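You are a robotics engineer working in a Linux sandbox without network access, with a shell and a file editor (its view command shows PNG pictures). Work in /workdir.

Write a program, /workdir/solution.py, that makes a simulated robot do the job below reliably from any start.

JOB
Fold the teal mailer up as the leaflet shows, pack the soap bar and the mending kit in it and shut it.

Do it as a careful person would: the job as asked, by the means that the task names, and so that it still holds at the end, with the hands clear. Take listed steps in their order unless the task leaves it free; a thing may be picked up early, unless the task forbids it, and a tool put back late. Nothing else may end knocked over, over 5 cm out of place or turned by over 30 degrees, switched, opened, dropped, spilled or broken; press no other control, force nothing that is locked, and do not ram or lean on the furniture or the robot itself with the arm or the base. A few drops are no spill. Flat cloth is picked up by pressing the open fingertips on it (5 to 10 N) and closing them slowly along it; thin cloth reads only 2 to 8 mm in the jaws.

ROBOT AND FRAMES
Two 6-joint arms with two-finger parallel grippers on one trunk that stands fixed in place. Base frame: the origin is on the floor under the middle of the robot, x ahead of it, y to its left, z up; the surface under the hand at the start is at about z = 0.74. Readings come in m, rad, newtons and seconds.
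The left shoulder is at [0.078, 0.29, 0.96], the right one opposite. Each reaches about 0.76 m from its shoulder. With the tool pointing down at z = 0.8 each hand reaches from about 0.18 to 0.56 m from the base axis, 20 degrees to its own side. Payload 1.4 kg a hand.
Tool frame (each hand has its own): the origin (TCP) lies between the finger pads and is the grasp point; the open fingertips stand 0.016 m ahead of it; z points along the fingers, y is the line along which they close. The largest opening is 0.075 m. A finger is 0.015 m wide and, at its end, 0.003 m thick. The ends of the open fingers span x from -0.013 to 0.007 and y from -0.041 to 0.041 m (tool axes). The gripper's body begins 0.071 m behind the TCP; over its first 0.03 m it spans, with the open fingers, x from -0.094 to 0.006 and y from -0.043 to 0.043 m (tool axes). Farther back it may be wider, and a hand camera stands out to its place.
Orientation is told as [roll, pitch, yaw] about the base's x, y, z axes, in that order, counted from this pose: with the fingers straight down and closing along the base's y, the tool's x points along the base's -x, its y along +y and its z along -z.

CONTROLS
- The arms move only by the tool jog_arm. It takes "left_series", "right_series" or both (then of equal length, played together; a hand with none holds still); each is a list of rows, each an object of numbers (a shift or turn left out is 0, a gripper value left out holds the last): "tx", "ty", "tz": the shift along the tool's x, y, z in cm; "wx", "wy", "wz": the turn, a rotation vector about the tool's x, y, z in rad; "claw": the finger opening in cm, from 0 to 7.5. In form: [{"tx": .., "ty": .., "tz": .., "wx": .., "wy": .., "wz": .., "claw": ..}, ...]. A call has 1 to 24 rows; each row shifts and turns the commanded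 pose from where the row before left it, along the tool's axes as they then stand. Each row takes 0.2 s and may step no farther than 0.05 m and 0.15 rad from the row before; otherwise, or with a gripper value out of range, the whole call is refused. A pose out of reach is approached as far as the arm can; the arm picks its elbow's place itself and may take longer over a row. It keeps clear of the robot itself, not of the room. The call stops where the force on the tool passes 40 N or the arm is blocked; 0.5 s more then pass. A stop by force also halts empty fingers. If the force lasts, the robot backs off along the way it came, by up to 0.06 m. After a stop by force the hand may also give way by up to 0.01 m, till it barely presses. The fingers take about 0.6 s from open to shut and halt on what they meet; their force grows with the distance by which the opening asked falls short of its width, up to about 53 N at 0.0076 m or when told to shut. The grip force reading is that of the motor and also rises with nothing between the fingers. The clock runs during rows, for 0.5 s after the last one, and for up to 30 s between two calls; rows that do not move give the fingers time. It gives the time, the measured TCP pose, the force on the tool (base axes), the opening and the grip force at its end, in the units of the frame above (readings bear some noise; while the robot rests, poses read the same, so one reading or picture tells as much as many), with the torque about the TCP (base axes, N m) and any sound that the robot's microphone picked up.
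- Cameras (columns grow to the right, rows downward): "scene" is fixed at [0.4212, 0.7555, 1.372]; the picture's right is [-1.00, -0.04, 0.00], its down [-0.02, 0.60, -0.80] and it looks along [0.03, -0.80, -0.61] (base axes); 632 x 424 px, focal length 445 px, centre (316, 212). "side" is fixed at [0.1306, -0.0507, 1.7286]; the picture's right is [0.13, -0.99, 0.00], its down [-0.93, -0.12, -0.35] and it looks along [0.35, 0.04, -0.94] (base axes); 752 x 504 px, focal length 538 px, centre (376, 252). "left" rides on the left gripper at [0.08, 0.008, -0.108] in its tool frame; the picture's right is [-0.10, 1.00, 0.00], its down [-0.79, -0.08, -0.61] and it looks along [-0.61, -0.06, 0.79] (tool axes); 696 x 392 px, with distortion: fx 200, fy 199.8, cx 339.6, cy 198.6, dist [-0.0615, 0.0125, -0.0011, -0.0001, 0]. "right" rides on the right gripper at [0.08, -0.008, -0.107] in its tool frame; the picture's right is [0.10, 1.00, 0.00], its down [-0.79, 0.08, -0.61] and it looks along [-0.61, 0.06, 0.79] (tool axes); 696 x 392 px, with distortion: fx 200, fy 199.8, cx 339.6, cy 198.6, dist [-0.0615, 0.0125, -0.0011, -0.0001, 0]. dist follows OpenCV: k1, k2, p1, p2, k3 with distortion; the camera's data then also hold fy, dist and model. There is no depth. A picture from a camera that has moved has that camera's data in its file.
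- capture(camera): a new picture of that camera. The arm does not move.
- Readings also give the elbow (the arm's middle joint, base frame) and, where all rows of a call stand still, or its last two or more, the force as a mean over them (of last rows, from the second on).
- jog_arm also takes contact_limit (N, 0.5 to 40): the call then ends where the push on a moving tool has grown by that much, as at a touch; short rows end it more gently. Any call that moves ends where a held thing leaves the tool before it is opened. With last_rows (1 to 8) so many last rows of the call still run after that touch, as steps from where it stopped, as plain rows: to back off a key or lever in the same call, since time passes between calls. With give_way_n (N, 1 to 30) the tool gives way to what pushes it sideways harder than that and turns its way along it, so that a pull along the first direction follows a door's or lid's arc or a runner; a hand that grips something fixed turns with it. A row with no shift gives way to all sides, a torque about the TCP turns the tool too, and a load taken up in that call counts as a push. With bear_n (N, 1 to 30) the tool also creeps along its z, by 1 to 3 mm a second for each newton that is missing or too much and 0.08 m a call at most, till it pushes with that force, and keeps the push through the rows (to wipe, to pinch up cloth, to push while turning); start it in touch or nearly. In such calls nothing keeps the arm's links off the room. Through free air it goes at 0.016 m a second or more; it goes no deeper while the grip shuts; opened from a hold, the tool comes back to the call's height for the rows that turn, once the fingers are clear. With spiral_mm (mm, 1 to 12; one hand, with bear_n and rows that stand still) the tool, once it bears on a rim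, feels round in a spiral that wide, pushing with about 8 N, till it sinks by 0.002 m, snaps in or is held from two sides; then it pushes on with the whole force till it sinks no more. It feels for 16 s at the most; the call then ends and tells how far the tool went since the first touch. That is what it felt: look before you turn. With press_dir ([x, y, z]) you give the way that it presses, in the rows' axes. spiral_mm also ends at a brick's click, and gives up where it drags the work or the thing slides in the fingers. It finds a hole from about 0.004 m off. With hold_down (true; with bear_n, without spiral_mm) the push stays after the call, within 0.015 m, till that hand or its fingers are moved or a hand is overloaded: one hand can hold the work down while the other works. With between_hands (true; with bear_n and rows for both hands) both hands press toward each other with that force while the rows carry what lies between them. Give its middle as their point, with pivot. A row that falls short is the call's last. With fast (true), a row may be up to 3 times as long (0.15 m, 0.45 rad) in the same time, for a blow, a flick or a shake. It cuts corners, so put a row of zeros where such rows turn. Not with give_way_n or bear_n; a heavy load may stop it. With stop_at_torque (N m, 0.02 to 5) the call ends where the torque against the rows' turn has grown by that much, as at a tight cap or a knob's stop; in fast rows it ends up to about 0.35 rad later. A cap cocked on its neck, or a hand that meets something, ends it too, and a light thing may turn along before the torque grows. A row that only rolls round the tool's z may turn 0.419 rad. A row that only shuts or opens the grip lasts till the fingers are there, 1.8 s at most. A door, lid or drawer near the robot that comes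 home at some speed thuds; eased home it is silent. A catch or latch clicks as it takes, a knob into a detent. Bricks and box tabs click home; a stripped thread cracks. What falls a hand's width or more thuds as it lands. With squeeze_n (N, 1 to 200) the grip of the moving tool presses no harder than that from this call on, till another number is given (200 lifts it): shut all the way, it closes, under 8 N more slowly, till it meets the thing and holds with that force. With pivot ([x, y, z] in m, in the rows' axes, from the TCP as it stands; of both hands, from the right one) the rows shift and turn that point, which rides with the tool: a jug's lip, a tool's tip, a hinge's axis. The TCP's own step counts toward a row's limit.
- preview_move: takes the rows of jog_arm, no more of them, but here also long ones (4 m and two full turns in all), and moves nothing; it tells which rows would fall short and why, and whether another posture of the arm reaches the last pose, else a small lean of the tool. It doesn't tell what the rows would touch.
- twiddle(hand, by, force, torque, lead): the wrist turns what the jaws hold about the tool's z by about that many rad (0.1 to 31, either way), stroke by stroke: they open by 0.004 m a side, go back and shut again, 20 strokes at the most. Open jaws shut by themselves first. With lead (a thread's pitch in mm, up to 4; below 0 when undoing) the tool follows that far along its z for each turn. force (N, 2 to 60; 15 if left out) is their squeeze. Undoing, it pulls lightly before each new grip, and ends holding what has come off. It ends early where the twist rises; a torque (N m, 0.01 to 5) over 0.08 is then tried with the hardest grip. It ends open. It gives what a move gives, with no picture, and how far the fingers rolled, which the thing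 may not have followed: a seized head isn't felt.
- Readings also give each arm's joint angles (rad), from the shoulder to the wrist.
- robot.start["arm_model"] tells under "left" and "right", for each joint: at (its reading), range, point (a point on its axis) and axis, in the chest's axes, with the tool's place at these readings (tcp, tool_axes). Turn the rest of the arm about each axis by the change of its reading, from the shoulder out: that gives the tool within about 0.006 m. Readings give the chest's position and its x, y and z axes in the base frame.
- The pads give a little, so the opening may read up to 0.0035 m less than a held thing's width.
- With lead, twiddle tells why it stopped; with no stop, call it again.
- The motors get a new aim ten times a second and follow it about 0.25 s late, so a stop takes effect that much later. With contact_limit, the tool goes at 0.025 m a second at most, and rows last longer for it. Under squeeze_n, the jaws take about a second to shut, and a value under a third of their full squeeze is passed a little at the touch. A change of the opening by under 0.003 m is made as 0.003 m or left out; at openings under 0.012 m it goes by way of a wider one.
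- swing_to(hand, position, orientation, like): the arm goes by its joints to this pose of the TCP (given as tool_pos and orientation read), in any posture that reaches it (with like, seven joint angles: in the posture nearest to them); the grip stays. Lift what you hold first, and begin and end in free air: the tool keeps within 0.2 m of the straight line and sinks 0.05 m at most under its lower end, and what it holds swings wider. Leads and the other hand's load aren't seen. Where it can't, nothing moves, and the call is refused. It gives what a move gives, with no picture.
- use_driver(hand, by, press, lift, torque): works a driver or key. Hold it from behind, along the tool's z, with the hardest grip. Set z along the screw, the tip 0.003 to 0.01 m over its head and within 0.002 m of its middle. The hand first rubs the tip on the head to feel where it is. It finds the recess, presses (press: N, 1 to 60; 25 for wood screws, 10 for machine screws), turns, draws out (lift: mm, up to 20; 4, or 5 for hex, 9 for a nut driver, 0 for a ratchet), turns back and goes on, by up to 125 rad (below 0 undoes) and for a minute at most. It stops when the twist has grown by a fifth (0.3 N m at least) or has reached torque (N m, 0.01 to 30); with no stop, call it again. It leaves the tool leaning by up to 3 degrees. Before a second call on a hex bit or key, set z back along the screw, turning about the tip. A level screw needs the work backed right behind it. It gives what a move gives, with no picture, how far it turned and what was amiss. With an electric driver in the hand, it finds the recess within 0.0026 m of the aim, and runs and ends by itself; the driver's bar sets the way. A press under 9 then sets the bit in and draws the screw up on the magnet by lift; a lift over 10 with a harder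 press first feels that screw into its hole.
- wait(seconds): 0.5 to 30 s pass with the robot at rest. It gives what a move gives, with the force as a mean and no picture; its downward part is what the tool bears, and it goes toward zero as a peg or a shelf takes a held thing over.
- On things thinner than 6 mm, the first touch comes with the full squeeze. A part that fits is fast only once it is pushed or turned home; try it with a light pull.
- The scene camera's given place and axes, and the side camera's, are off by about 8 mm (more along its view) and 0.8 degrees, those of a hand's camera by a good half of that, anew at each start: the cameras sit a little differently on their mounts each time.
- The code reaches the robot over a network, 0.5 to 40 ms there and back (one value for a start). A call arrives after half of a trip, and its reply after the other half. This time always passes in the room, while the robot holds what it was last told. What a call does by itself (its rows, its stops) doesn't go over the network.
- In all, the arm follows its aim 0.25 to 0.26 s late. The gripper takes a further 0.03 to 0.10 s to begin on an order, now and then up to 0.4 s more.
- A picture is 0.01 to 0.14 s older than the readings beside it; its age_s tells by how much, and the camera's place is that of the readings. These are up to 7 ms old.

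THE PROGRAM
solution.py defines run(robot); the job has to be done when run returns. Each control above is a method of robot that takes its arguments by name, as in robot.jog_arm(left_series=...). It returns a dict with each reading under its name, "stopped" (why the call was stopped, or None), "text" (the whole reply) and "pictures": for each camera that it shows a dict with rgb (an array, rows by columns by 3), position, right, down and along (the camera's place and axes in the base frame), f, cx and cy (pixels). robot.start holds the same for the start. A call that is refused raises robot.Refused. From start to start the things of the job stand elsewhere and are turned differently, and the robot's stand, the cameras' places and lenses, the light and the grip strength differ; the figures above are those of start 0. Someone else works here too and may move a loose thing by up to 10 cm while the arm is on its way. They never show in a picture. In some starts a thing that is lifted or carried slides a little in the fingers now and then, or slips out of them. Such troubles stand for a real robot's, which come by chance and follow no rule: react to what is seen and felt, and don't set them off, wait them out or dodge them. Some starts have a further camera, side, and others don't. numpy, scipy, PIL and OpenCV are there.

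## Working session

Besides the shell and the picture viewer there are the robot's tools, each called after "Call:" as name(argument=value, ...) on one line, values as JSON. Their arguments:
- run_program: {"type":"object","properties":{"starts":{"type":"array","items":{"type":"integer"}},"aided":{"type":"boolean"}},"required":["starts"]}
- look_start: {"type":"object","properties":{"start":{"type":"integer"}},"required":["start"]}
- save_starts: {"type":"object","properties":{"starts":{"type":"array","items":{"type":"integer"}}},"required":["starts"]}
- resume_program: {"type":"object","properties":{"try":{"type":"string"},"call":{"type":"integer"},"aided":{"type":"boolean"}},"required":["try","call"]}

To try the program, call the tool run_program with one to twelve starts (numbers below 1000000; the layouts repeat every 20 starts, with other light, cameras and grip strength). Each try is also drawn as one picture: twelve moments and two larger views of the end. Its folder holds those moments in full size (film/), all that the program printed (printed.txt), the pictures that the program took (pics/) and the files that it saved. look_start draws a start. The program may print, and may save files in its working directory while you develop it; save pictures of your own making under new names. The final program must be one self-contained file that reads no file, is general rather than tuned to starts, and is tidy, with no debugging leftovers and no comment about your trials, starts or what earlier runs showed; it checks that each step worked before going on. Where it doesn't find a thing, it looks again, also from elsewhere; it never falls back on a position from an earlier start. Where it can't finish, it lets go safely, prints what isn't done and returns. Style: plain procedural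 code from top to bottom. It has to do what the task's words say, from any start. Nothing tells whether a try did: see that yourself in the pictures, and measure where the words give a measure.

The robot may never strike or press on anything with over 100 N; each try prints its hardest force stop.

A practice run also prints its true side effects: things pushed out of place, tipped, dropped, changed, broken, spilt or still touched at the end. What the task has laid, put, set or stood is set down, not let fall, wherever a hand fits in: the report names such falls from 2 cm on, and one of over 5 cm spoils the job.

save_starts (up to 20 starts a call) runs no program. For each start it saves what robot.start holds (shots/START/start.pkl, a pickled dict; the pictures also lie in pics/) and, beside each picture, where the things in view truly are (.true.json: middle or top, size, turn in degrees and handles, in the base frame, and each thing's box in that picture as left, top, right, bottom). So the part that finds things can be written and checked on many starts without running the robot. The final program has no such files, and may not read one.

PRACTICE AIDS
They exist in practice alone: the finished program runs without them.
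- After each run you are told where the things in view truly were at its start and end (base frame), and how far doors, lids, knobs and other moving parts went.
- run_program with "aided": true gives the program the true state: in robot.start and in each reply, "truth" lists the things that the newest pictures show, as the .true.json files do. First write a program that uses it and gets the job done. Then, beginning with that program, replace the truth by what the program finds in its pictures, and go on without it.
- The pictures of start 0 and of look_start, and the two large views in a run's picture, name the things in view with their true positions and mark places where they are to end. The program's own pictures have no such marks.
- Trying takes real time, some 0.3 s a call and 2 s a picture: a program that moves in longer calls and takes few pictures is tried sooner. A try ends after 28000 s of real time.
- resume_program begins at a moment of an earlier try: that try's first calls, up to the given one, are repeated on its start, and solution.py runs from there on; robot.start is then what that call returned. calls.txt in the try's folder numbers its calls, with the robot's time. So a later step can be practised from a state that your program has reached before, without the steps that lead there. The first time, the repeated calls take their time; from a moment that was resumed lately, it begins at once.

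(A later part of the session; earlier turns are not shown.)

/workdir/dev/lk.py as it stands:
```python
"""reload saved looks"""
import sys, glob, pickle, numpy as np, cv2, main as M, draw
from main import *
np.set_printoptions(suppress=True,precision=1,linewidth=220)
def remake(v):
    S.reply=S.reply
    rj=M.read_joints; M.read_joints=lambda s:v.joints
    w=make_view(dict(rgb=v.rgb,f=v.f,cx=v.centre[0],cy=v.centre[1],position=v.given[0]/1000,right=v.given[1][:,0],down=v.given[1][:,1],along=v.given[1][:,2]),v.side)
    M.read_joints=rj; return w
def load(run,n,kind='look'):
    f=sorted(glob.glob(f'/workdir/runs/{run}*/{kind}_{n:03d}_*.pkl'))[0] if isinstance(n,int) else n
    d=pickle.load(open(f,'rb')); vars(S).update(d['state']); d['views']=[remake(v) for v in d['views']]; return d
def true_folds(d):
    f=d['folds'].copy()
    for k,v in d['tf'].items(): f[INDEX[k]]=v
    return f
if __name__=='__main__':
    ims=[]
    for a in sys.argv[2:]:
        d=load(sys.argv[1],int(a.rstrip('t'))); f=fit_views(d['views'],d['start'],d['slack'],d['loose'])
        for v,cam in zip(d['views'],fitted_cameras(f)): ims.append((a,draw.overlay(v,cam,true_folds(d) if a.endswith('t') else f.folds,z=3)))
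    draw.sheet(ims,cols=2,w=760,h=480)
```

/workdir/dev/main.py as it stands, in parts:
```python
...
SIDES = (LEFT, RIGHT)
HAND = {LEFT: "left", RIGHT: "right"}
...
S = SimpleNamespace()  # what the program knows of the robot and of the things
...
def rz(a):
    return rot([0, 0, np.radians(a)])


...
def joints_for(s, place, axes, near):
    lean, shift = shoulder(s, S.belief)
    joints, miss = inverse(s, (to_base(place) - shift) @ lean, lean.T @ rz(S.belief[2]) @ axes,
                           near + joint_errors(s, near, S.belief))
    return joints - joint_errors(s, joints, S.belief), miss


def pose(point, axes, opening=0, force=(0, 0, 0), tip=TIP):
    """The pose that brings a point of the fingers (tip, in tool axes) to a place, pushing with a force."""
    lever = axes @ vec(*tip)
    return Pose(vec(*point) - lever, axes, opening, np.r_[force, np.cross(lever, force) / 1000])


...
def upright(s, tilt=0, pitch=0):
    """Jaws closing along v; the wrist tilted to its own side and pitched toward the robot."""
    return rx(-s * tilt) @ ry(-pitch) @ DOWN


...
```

```bash
cd /workdir/dev; cat > t5.py <<'E'
from lk import *
import main as M
d=load('084_start2',156)
S.belief[:]=0
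q0=np.radians([0,60,70,55,30,0])
def maxx(y,z,axes,s=1,lim=12):
    q=q0.copy()
    if s<0: q=q*[-1,1,1,1,1,-1]; q[4]=np.pi-q[4]
    for x in range(400,720,4):
        p=pose((x,y,z),axes); q,miss=joints_for(s,p.place,p.axes,q)
        if miss>1.0 or q[2]<np.radians(lim): return x
    return x
for y,z in ((60,25),(60,60),(140,25)):
  print('y,z',y,z)
  for tilt in (45,55,62,66,71):
    print(tilt,[maxx(y,z,rz(a)@upright(1,tilt,2)) for a in (-10,-5,0,5,10,15,20,30)])
E
python t5.py; cat geo.py | head -70
```

```text
y,z 60 25
45 [536, 552, 568, 588, 604, 620, 636, 664]
55 [532, 556, 576, 596, 616, 636, 652, 684]
62 [532, 556, 580, 604, 624, 644, 664, 696]
66 [532, 556, 584, 608, 628, 648, 668, 700]
71 [528, 560, 588, 612, 632, 652, 672, 704]
y,z 60 60
45 [532, 552, 568, 584, 604, 620, 636, 664]
55 [536, 556, 576, 596, 616, 636, 652, 688]
62 [532, 560, 584, 604, 628, 648, 664, 700]
66 [532, 560, 584, 608, 632, 652, 672, 704]
71 [532, 560, 588, 616, 640, 660, 676, 712]
y,z 140 25
45 [536, 552, 568, 588, 604, 620, 640, 668]
55 [528, 548, 568, 592, 612, 632, 652, 688]
62 [520, 544, 568, 592, 616, 640, 660, 696]
66 [512, 540, 568, 596, 620, 644, 664, 704]
71 [504, 532, 564, 596, 624, 648, 672, 708]
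from lib import *
from scipy.spatial import ConvexHull
import itertools
def box(x,y,z): return np.array(list(itertools.product(x,y,z)),float)
def gripper(o,s):
    a=o/2; parts={}
    for k in (1,-1):
        parts[f'f{k}']=np.vstack([box((-9,6),(k*a,k*(a+3)),(16,)),box((-22,6),(k*a,k*(a+8)),(-12,))])
        parts[f'g{k}']=np.vstack([box((-22,6),(k*a,k*(a+8)),(-12,)),box((-92,6),(k*a,k*(a+17)),(-60,-71))])
    parts['body']=box((-94,6),(-43,43),(-71,-101))
    parts['wrist']=np.array([[-44+33*cd(t),33*sd(t),z] for t in range(0,360,45) for z in(-101,-220)])
    parts['cam']=box((72,102),(8*s-14,8*s+14),(-103,-135))
    parts['stick']=np.vstack([box((0,),(-12,12),(-122,-132)),box((80,),(8*s-8,8*s+8),(-122,-132))])
    return parts
def hexa(pts): return np.array(pts,float)
def panels(a):
    """name -> (outline in flat coordinates, R, t)"""
    def hinge(par,p,ax,deg):
        R0,t0=par; R=rv(D(deg)*np.array(ax,float)); p=np.array(p,float)
        return R0@R,R0@(p-R@p)+t0
    I=(np.eye(3),np.zeros(3)); A=lambda k:a.get(k,0); out={}
    def add(k,poly,fr): out[k]=(np.array([(u,v,1.5) for u,v in poly]),*fr); return fr
    rect=lambda u0,u1,v0,v1:[(u0,v0),(u1,v0),(u1,v1),(u0,v1)]
    add('base',rect(-54,54,-88,88),I)
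    f=add('F',rect(-116.5,-54,-85,85),hinge(I,(-54,0,1.5),(0,1,0),A('F')))
    b=add('B',rect(54,117,-85,85),hinge(I,(54,0,1.5),(0,-1,0),A('B')))
    l=add('lid',rect(117,222,-77,77),hinge(b,(117,0,1.5),(0,-1,0),A('lid')))
    add('tuck',[(222,-72.5),(259,-72.5),(273,-67),(279,-53),(279,53),(273,67),(259,72.5),(222,72.5)],hinge(l,(222,0,1.5),(0,-1,0),A('tuck')))
    for s,S in((1,'L'),(-1,'R')):
        m=lambda p:[(u,s*v) for u,v in p]; ax=(s,0,0)
        ear=[(58,85),(114,85),(113.5,110),(99,135),(61,135),(58,132)]
        add(S+'be',m(ear),hinge(b,(0,s*85,1.5),ax,A(S+'be')))
        add(S+'fe',m([(-u,v) for u,v in ear]),hinge(f,(0,s*85,1.5),ax,A(S+'fe')))
        add(S+'w',m([(120,77),(124.5,95),(132,105),(143,115),(164,131),(197,131),(215.5,77)]),hinge(l,(0,s*77,1.5),ax,A(S+'w')))
        o=add(S+'o',m(rect(-55.5,55.5,88,151.4)),hinge(I,(0,s*88,1.5),ax,A(S+'o')))
        t=add(S+'t',m(rect(-52,52,151.4,158)),hinge(o,(0,s*151.4,1.5),ax,A(S+'t')))
        add(S+'i',m([(-51.5,158),(51.5,158),(48.5,220),(-48.5,220)]),hinge(t,(0,s*158,1.5),ax,A(S+'i')))
    return out
def cloud(a,step=4):
    out={}
    for k,(poly,R,t) in panels(a).items():
        lo,hi=poly.min(0),poly.max(0); U,V=np.meshgrid(np.linspace(lo[0],hi[0],int((hi[0]-lo[0])/step)+2),np.linspace(lo[1],hi[1],int((hi[1]-lo[1])/step)+2))
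        p=np.c_[U.ravel(),V.ravel()]; eq=ConvexHull(poly[:,:2]).equations; p=p[(p@eq[:,:2].T+eq[:,2]).max(1)<0.01]
        out[k]=np.c_[p,np.full(len(p),1.5)]@R.T+t
    return out
def clear(pose,o,s,a,lim=12):
    res=[]; m={}; C=cloud(a)
    for n,v in gripper(o,s).items():
        w=v@pose[1].T+pose[0]; eq=ConvexHull(w).equations
        if w[:,2].min()<lim and n[0]!='f': res.append(f'{n}/table {w[:,2].min():.0f}')
        for k,p in C.items():
            d=(p@eq[:,:3].T+eq[:,3]).max(1).min()-1.5
            if d<lim: m[n[0] if n[0] in 'fg' else n,k]=min(d,m.get((n[0] if n[0] in 'fg' else n,k),99))
    return ', '.join(res+[f'{n}/{k} {d:.0f}' for (n,k),d in m.items()])
def apart(pl,ol,pr,or_):
    best=(1e9,'')
    for n,v in gripper(ol,1).items():
        w=v@pl[1].T+pl[0]
        for m,x in gripper(or_,-1).items():
            y=x@pr[1].T+pr[0]; dd=(w[:,None]-y[None]).reshape(-1,3); d=ConvexHull(dd).equations[:,3].max()
            best=min(best,(round(d),n+'/'+m))
    return best
def lean(s,deg,az,spin=0):
    """wrist leans by deg toward azimuth az (0: to the robot, 90: outward); spin turns it about its own axis"""
    return Rz(-s*az)@Ry(-deg)@Rz(s*(az+spin))@DOWN
def shelf(pose,o,s,x0):
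    best=1e9
    for n,v in gripper(o,s).items():
        w=v@pose[1].T+pose[0]; w=np.vstack([w]+[(w[:,None]*t+w[None]*(1-t)).reshape(-1,3) for t in(.25,.5)])
        best=min(best,np.maximum(w[:,0]+x0-155,w[:,2]-122).min())
```

```bash
cd /workdir/dev; cat > t6.py <<'E'
import pickle,glob,numpy as np
from lk import *
for r in (1,2,3,5,10,12):
    o=[]
    for f in sorted(glob.glob(f'/workdir/runs/084_start{r}/look_*.pkl')):
        d=pickle.load(open(f,'rb')); st=d['state']
        if 'glance' in d['where']:
            for s in SIDES:
                w=st['arms'][s].wrench
                if w[2]<-10: o.append(f"{HAND[s][0]}{-w[2]:.0f}:{np.linalg.norm(st['reply'][HAND[s]+'_wrist_force']):.0f}")
    print(r,' '.join(o))
d=pickle.load(open(glob.glob('/workdir/runs/084_start1/look_155*')[0],'rb')); print(d['state']['reply']['text'])
E
python t6.py; grep -h "stopped in" ../runs/084*/log.txt | grep -v "left the tool" | cut -c1-150
```

```text
1 r20:17 l14:18 r21:26 r21:26 r21:27
2 r20:20 l14:20 r21:26 r21:26 r21:26
3 r20:19 l14:17 r21:26 r21:27 r21:26
5 r20:18 l14:18 r21:26 r21:27 r21:25 r21:26 l21:27 l21:26 l21:27 l21:26 l21:27 l21:26
10 r20:20 l14:19 r21:26 r21:26 r21:27 r21:26 l21:25 l21:26 l21:25 l21:25 l21:26 l21:26 l21:26 l21:26
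12 r20:21 r20:23 r20:25 l14:20 r21:27 r21:29 r21:28 r21:28 r21:28 r21:29 r21:29 r21:28 r21:28 r21:28
time: 292.3
left_tool_pos: [0.4348, 0.2314, 0.851]
left_orientation: [-0.925, 0.032, 0.136]
left_wrist_force: [-4.4, -2.8, 1.5]
left_ft_torque: [0.06, 0.07, 0.01]
left_opening: 0.0
left_grip_force: 41.3
left_joint angles: [-0.169, 0.745, 0.0, 1.607, 0.864, 0.648, -0.058]
left_elbow: [0.2558, 0.3339, 1.1539]
right_tool_pos: [0.4277, -0.0348, 0.7548]
right_orientation: [0.015, -0.503, 1.525]
right_wrist_force: [-0.7, -1.0, 27.3]
right_ft_torque: [-0.04, 0.04, 0.0]
right_opening: 0.0
right_grip_force: 42.4
right_joint angles: [0.545, 0.796, 0.0, 1.662, 0.4, 1.15, -0.923]
right_elbow: [0.2379, -0.192, 1.1451]
left joints allow a turn about the tool's z of: [2.094, -2.094]
chest position: [-0.0004, 0.0, 0.96]
chest axes: [[1.0, 0.0, 0.0004], [0.0, 1.0, 0.0], [-0.0004, 0.0, 1.0]]
#157 ! straighten_wall:1122 stopped in row 6 (right hand): the force on the tool passed its limit at 40 N (the readings are from after the stop); the 
PRINT Trouble with rolling the left side: a move was cut short (stopped in row 6 (right hand): the force on the tool passed its limit at 40 N (the rea
```

```bash
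cd /workdir/dev; wc -l p/*.py; cat p/a_base.py
```

```text
  410 p/a_base.py
  304 p/b_see.py
  124 p/c_track.py
  617 p/d_steps.py
   98 p/e_job.py
 1553 total
"""Fold the teal mailer, pack the soap bar and the mending kit in it, and shut it.

Lengths are in mm, angles in degrees (joint angles in rad) and forces in N. Places are given in
the mailer's frame unless said otherwise: its origin is on the table under the middle of the
mailer's floor, u points toward the lid, v to the left and z up. A hand, or a side of the mailer,
is named by its sign s: +1 is left and -1 is right.
"""
import itertools
import re
from collections import Counter, namedtuple
from contextlib import suppress
from functools import partial
from types import SimpleNamespace

import cv2
import numpy as np
from scipy.ndimage import map_coordinates
from scipy.optimize import least_squares
from scipy.spatial.transform import Rotation

LEFT, RIGHT = 1, -1
SIDES = (LEFT, RIGHT)
HAND = {LEFT: "left", RIGHT: "right"}
TABLE_Z = 740.0
DOWN = np.diag([-1.0, 1.0, -1.0])

S = SimpleNamespace()  # what the program knows of the robot and of the things


class Trouble(Exception):
    """A step cannot go on as planned."""


# ---------------------------------------------------------------- geometry

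def sind(a):
    return np.sin(np.radians(a))


def cosd(a):
    return np.cos(np.radians(a))


def vec(*a):
    return np.array(a, float)


def unit(a):
    return a / (np.linalg.norm(a, axis=-1, keepdims=True) + 1e-12)


def rot(rotvec):
    return cv2.Rodrigues(np.asarray(rotvec, float))[0]


def rotvec(axes):
    return cv2.Rodrigues(np.ascontiguousarray(axes))[0].ravel()


def rx(a):
    return rot([np.radians(a), 0, 0])


def ry(a):
    return rot([0, np.radians(a), 0])


def rz(a):
    return rot([0, 0, np.radians(a)])


def to_base(p, belief=None):
    """A place in the mailer's frame, told in the base frame."""
    x, y, yaw = (S.belief if belief is None else belief)[:3]
    return p @ rz(yaw).T + vec(x, y, TABLE_Z)


def from_base(p, belief=None):
    """A place in the base frame, told in the mailer's frame."""
    x, y, yaw = (S.belief if belief is None else belief)[:3]
    return (p - vec(x, y, TABLE_Z)) @ rz(yaw)


# ---------------------------------------------------------------- the mailer's shape

CARD = 3.0
LOCKED = (90, 81, 98)  # the creases of a finished side: outer wall, wall top, inner wall
Panel = namedtuple("Panel", "name parent hinge axis range outline")


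def rectangle(u0, u1, v0, v1):
    return [(u0, v0), (u1, v0), (u1, v1), (u0, v1)]


def list_panels():
    """The panels of the flat blank, each after the one that it hangs on."""
    tuck = [(222, 72.5), (259, 72.5), (273, 67), (279, 53)]
    ear = [(58, 85), (114, 85), (113.5, 110), (99, 135), (61, 135), (58, 132)]
    wing = [(120, 77), (124.5, 95), (132, 105), (143, 115), (164, 131), (197, 131), (215.5, 77)]
    inner = [(-51.5, 158), (51.5, 158), (48.5, 220), (-48.5, 220)]
    rows = [("floor", None, (0, 0), (0, 1), (0, 0), rectangle(-54, 54, -88, 88)),
            ("front", "floor", (-54, 0), (0, 1), (0, 105), rectangle(-116.5, -54, -85, 85)),
            ("back", "floor", (54, 0), (0, -1), (0, 105), rectangle(54, 117, -85, 85)),
            ("lid", "back", (117, 0), (0, -1), (-44, 93), rectangle(117, 222, -77, 77)),
            ("tuck", "lid", (222, 0), (0, -1), (-8, 93), tuck + [(u, -v) for u, v in tuck[::-1]])]
    for s in SIDES:
        for name, parent, hinge, limits, outline in (
                ("front ear", "front", 85, (-56, 109), [(-u, v) for u, v in ear]),
                ("back ear", "back", 85, (-56, 109), ear),
                ("wing", "lid", 77, (-20, 109), wing),
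                ("outer", "floor", 88, (-2, 91), rectangle(-55.5, 55.5, 88, 151.4)),
                ("top", ("outer", s), 151.4, (0, 93), rectangle(-52, 52, 151.4, 158)),
                ("inner", ("top", s), 158, (0, 105), inner)):
            rows.append(((name, s), parent, (0, s * hinge), (s, 0), limits, [(u, s * v) for u, v in outline]))
    return [Panel(name, parent, vec(*hinge, CARD / 2), vec(*axis, 0), limits, vec(*outline))
            for name, parent, hinge, axis, limits, outline in rows]


PANELS = list_panels()
INDEX = {panel.name: k for k, panel in enumerate(PANELS)}


def describe_panels():
    """Each panel's bounding planes, points along its rims, and the creases that move it."""
    planes, rims, moved_by = [], [], np.eye(len(PANELS), dtype=bool)
    for k, panel in enumerate(PANELS):
        if panel.parent:
            moved_by[k] |= moved_by[INDEX[panel.parent]]
        creases = [p for p in PANELS[1:] if panel.name in (p.name, p.parent)]
        corners = np.c_[panel.outline, np.zeros(len(panel.outline))]
        faces = [(0, 0, 1, CARD, True), (0, 0, -1, 0, True)]
        for a, b in zip(corners, np.roll(corners, -1, 0)):
            along = unit(b - a)
            out = np.cross(along, [0, 0, 1])
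            out *= np.sign(out @ (a - corners.mean(0)))
            creased = any(abs(along @ p.axis) > 0.999 and abs(out @ (a - p.hinge)) < 0.1 for p in creases)
            faces.append((*out, out @ a + 0.8 * creased, creased))
            count = int(np.linalg.norm(b - a) / 6)
            for i, z in itertools.product(range(count), (0, CARD)):
                rims.append((*(a + (b - a) * (i + 0.5) / count + 0.8 * creased * out + [0, 0, z]), *along, k))
        planes.append(vec(*faces))
    return planes, vec(*rims), moved_by


PLANES, RIMS, MOVED_BY = describe_panels()


def panel_frames(folds):
    """Axes and origins that carry the flat panels to where these folds put them."""
    axes, origins = np.tile(np.eye(3), (len(PANELS), 1, 1)), np.zeros((len(PANELS), 3))
    for k, panel in enumerate(PANELS[1:], 1):
        parent, turn = INDEX[panel.parent], rot(panel.axis * np.radians(folds[k]))
        axes[k] = axes[parent] @ turn
        origins[k] = axes[parent] @ (panel.hinge - turn @ panel.hinge) + origins[parent]
    return axes, origins


def panel_corners(folds):
    return [np.c_[panel.outline, np.full(len(panel.outline), CARD / 2)] @ axes.T + origin
            for panel, axes, origin in zip(PANELS, *panel_frames(folds))]


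def panel_points(folds):
    """Points spread over the faces of all panels."""
    return np.vstack([c.mean(0) + share * (points - c.mean(0)) for c in panel_corners(folds)
                      for share, points in ((0.8, c), (0.8, (c + np.roll(c, 1, 0)) / 2), (0.35, c))])


def fold(name):
    return S.folds[INDEX[name]]


# ---------------------------------------------------------------- the arms

JOINTS = [0, 1, 3, 4, 5, 6]  # the joints that move, among the seven that are read
STIFFNESS = vec(75, 72, 75, 10, 10, 10)  # N m per rad
FRICTION_LAG = np.radians([0.22, 0.75, 0.65, 0.47, 0.42, 0.27])
TIP = vec(0, 0, 16)

# The belief holds the mailer's x, y and yaw and, for each arm, the errors of its joints (6), of
# its shoulder's place (3), of its camera's axes (3) and place (3), and its shoulder's lean (2).
ARM_PART = {LEFT: slice(3, 20), RIGHT: slice(20, 37)}
ARM_DOUBT = vec(*[1.2] * 6, *[5] * 3, *[0.5] * 3, *[0.8] * 3, 1, 1)
ARM_DRIFT = vec(*[0.04] * 3, *[0.08] * 3, *[0.15] * 3, *[0] * 8)

Pose = namedtuple("Pose", "place axes opening wrench")


def read_arm(start, s):
    model, chest = start["arm_model"][HAND[s]], vec(*start["chest position"])
    return SimpleNamespace(
        rest=vec(*model["at"])[JOINTS], range=vec(*model["range"])[JOINTS],
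        points=(vec(*model["point"])[JOINTS] + chest) * 1000, axes=unit(vec(*model["axis"])[JOINTS]),
        tool=(vec(*model["tcp"]) + chest) * 1000, tool_axes=rot(rotvec_of(vec(*model["tool_axes"]).T)))


def rotvec_of(rounded_axes):
    return Rotation.from_matrix(rounded_axes).as_rotvec()


def forward(s, joints):
    """The TCP's place and axes in the base frame, and the Jacobian there."""
    arm, turn, shift, axes, points = S.arms[s], np.eye(3), np.zeros(3), [], []
    for axis, point, angle in zip(arm.axes, arm.points, joints - arm.rest):
        axes.append(turn @ axis)
        points.append(turn @ point + shift)
        turn = turn @ rot(axis * angle)
        shift = points[-1] - turn @ point
    place = turn @ arm.tool + shift
    return place, turn @ arm.tool_axes, np.vstack([np.cross(axes, place - vec(*points)).T, vec(*axes).T])


def inverse(s, place, axes, joints):
    """Joints for a pose, and by how much the fingertips miss it. At a joint's end the tool leans."""
    low, high = S.arms[s].range.T + vec(0.05, -0.05)[:, None]
    for _ in range(40):
        p, a, jacobian = forward(s, joints)
        jacobian[:3] += np.cross(jacobian[3:].T, a @ TIP).T
        jacobian[3:] *= 30
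        error = np.r_[place + axes @ TIP - p - a @ TIP, 30 * rotvec(axes @ a.T)]
        free = np.ones(6)
        for _ in range(2):
            usable = jacobian * free
            step = np.linalg.solve(usable.T @ usable + np.eye(6), usable.T @ error)
            free[((joints <= low) & (step < 0)) | ((joints >= high) & (step > 0))] = 0
        if abs(step).max() < 2e-5:
            break
        joints = np.clip(joints + step * min(1, 0.3 / abs(step).max()), low, high)
    return joints, np.linalg.norm(error[:3]) + 0.3 * np.linalg.norm(error[3:])


def read_tool(s, reply):
    axes = Rotation.from_euler("xyz", reply[HAND[s] + "_orientation"]).as_matrix() @ DOWN
    return vec(*reply[HAND[s] + "_tool_pos"]) * 1000, axes


def read_joints(s):
    """The model's joint angles for the tool pose that was read last."""
    place, axes = read_tool(s, S.reply)
    joints = vec(*S.reply[HAND[s] + "_joint angles"])[JOINTS]
    for _ in range(4):
        p, a, jacobian = forward(s, joints)
        joints = joints + np.linalg.lstsq(jacobian, np.r_[place - p, rotvec(axes @ a.T)], rcond=1e-6)[0]
    return joints


def joint_errors(s, joints, belief):
    """How far the links lie from what the motors read: fixed offsets, and the wrist's sag."""
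    _, axes, jacobian = forward(s, joints)
    lift = jacobian[2] + np.cross(jacobian[3:].T, axes @ vec(-40, 0, -110))[:, 2]
    return np.radians(belief[ARM_PART[s]][:6] - 0.0066 * lift * vec(0, 0, 0, 1, 1, 0))


def shoulder(s, belief):
    """The turn and shift that carry the model's arm to where the true arm stands."""
    errors, origin = belief[ARM_PART[s]], S.arms[s].points[0]
    lean = rot(np.radians([errors[15], errors[16], 0]))
    return lean, origin - lean @ origin + errors[6:9]


def tool_pose(s, joints, belief):
    place, axes, _ = forward(s, joints + joint_errors(s, joints, belief))
    lean, shift = shoulder(s, belief)
    return from_base(lean @ place + shift, belief), rz(-belief[2]) @ lean @ axes


def joints_for(s, place, axes, near):
    lean, shift = shoulder(s, S.belief)
    joints, miss = inverse(s, (to_base(place) - shift) @ lean, lean.T @ rz(S.belief[2]) @ axes,
                           near + joint_errors(s, near, S.belief))
    return joints - joint_errors(s, joints, S.belief), miss


def pose(point, axes, opening=0, force=(0, 0, 0), tip=TIP):
    """The pose that brings a point of the fingers (tip, in tool axes) to a place, pushing with a force."""
    lever = axes @ vec(*tip)
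    return Pose(vec(*point) - lever, axes, opening, np.r_[force, np.cross(lever, force) / 1000])


def shifted(p, *by):
    """A pose moved by some way, without its push."""
    return p._replace(place=p.place + vec(*by), wrench=np.zeros(6))


def turned(p, centre, turn):
    return p._replace(place=centre + turn @ (p.place - centre), axes=turn @ p.axes)


def upright(s, tilt=0, pitch=0):
    """Jaws closing along v; the wrist tilted to its own side and pitched toward the robot."""
    return rx(-s * tilt) @ ry(-pitch) @ DOWN


def leaning(s, lean, toward, spin):
    """The wrist leant toward a bearing (0 the robot, 90 its own side), and spun about the fingers."""
    return rz(-s * toward) @ ry(-lean) @ rz(s * (toward + spin)) @ DOWN


def aim(s):
    """The pose that a hand was last sent to."""
    arm = S.arms[s]
    return Pose(*tool_pose(s, arm.aim, S.belief), arm.opening, arm.wrench)


def fingertips(s):
    place, axes = tool_pose(s, read_joints(s), S.belief)
    return place + axes @ TIP


def opening(s):
    return S.reply[HAND[s] + "_opening"] * 1000


def call(control, **arguments):
    try:
        reply = getattr(S.robot, control)(**arguments)
    except S.robot.Refused as why:
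        raise Trouble(f"the robot refused a call: {why}") from None
    if "left_tool_pos" in reply:
        S.reply = reply
    S.clicks += sum(line.count("click") for line in reply["text"].splitlines() if "heard" in line)
    return reply


def command(s):
    """Joint commands that make a soft arm stay at its aim against friction and give its push."""
    arm, yaw = S.arms[s], rz(S.belief[2])
    wrench = np.r_[yaw @ arm.wrench[:3] / 1000, yaw @ arm.wrench[3:]]
    joints = arm.aim + forward(s, arm.aim)[2].T @ wrench / STIFFNESS + arm.lag
    return np.clip(joints, arm.range[:, 0] + 0.005, arm.range[:, 1] - 0.005)


def move(paths, speed=150, turn=0.7, rest=0, **options):
    """Take the hands through their lists of poses, in step with each other."""
    paths = {s: [path] if isinstance(path, Pose) else path for s, path in paths.items()}
    plan, last = {s: [] for s in paths}, {s: aim(s) for s in paths}
    before = {s: dict(vars(S.arms[s])) for s in paths}
    for i in range(max(map(len, paths.values()))):
        goals = {s: path[min(i, len(path) - 1)] for s, path in paths.items()}
        count = int(np.ceil(max(rows_needed(s, last[s], goals[s], speed, turn) for s in paths)))
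        for (s, b), row in itertools.product(goals.items(), range(count)):
            arm, a, t = S.arms[s], last[s], (row + 1) / count
            joints, miss = joints_for(s, a.place + t * (b.place - a.place),
                                      a.axes @ rot(t * rotvec(a.axes.T @ b.axes)), arm.aim)
            if miss > 6:
                for side in paths:
                    vars(S.arms[side]).update(before[side])
                raise Trouble(f"a pose is out of the {HAND[s]} arm's reach")
            arm.lag = np.clip(arm.lag + 6 * (joints - arm.aim), -FRICTION_LAG, FRICTION_LAG)
            arm.aim, arm.wrench = joints, a.wrench + t * (b.wrench - a.wrench)
            arm.opening = a.opening + t * (b.opening - a.opening)
            plan[s].append((command(s), arm.opening))
        last = goals
    play({s: rows + rows[-1:] * rest for s, rows in plan.items()}, **options)


def rows_needed(s, a, b, speed, turn):
    near = joints_for(s, a.place, a.axes, S.arms[s].aim)[0]
    far = joints_for(s, b.place, b.axes, near)[0]
    return max(1, np.linalg.norm(b.place - a.place) / (0.2 * speed), abs(far - near).max() / (0.2 * turn),
               np.linalg.norm(rotvec(a.axes.T @ b.axes)) / min(0.2 * turn, 0.1),
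               np.linalg.norm(b.wrench[:3] - a.wrench[:3]) / 3)


def play(plan, **options):
    """Send planned joint commands and openings as rows of jog_arm."""
    shortfall = 0
    while any(plan.values()):
        series = {HAND[s] + "_series": [row_to(s, *step) for step in steps[:24]] for s, steps in plan.items()}
        reply = call("jog_arm", **series, **options)
        for metres in re.findall(r"short by ([\d.]+) m", reply["text"]):
            shortfall = max(shortfall, 1000 * float(metres))
            for s in plan:
                S.arms[s].adrift = True
        if not reply["stopped"]:
            plan = {s: steps[24:] for s, steps in plan.items()}
            continue
        # A stop leaves both arms' commands where the arms are.
        let_go = re.search(r"row (\d+)", reply["stopped"]) if "left the tool" in reply["stopped"] else None
        length = max(map(len, plan.values()))
        for s, arm in S.arms.items():
            steps = plan.get(s, [(arm.sent, arm.opening)] * length)
            arm.sent, arm.adrift = read_joints(s), True
            if let_go:
                steps = steps[min(int(let_go[1]), length) - 1:]
                plan[s] = [(arm.sent + t * (steps[0][0] - arm.sent), steps[0][1]) for t in (0.2, 0.4, 0.6, 0.8)] + steps
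            else:
                arm.aim, arm.wrench, arm.lag, arm.opening = arm.sent, np.zeros(6), np.zeros(6), min(opening(s), 75)
        if not let_go:
            raise Trouble(f"a move was cut short ({reply['stopped']})")
    if shortfall > 15:
        raise Trouble("a move fell short")


def row_to(s, joints, claw):
    (a, a_axes, _), (b, b_axes, _) = forward(s, S.arms[s].sent), forward(s, joints)
    S.arms[s].sent = joints
    values = (*((b - a) @ a_axes / 10), *rotvec(a_axes.T @ b_axes), np.clip(claw, 0, 75) / 10)
    return dict(zip(("tx", "ty", "tz", "wx", "wy", "wz", "claw"), map(float, values)))


def realign(s):
    """Rows are steps, so errors stay: tell a hand in free air its commanded pose outright."""
    arm = S.arms[s]
    place, axes, _ = forward(s, arm.sent)
    call("swing_to", hand=HAND[s], position=(place / 1000).tolist(), like=np.insert(arm.sent, 2, 0).tolist(),
         orientation=Rotation.from_matrix(axes @ DOWN).as_euler("xyz").tolist())
    arm.adrift = False
```

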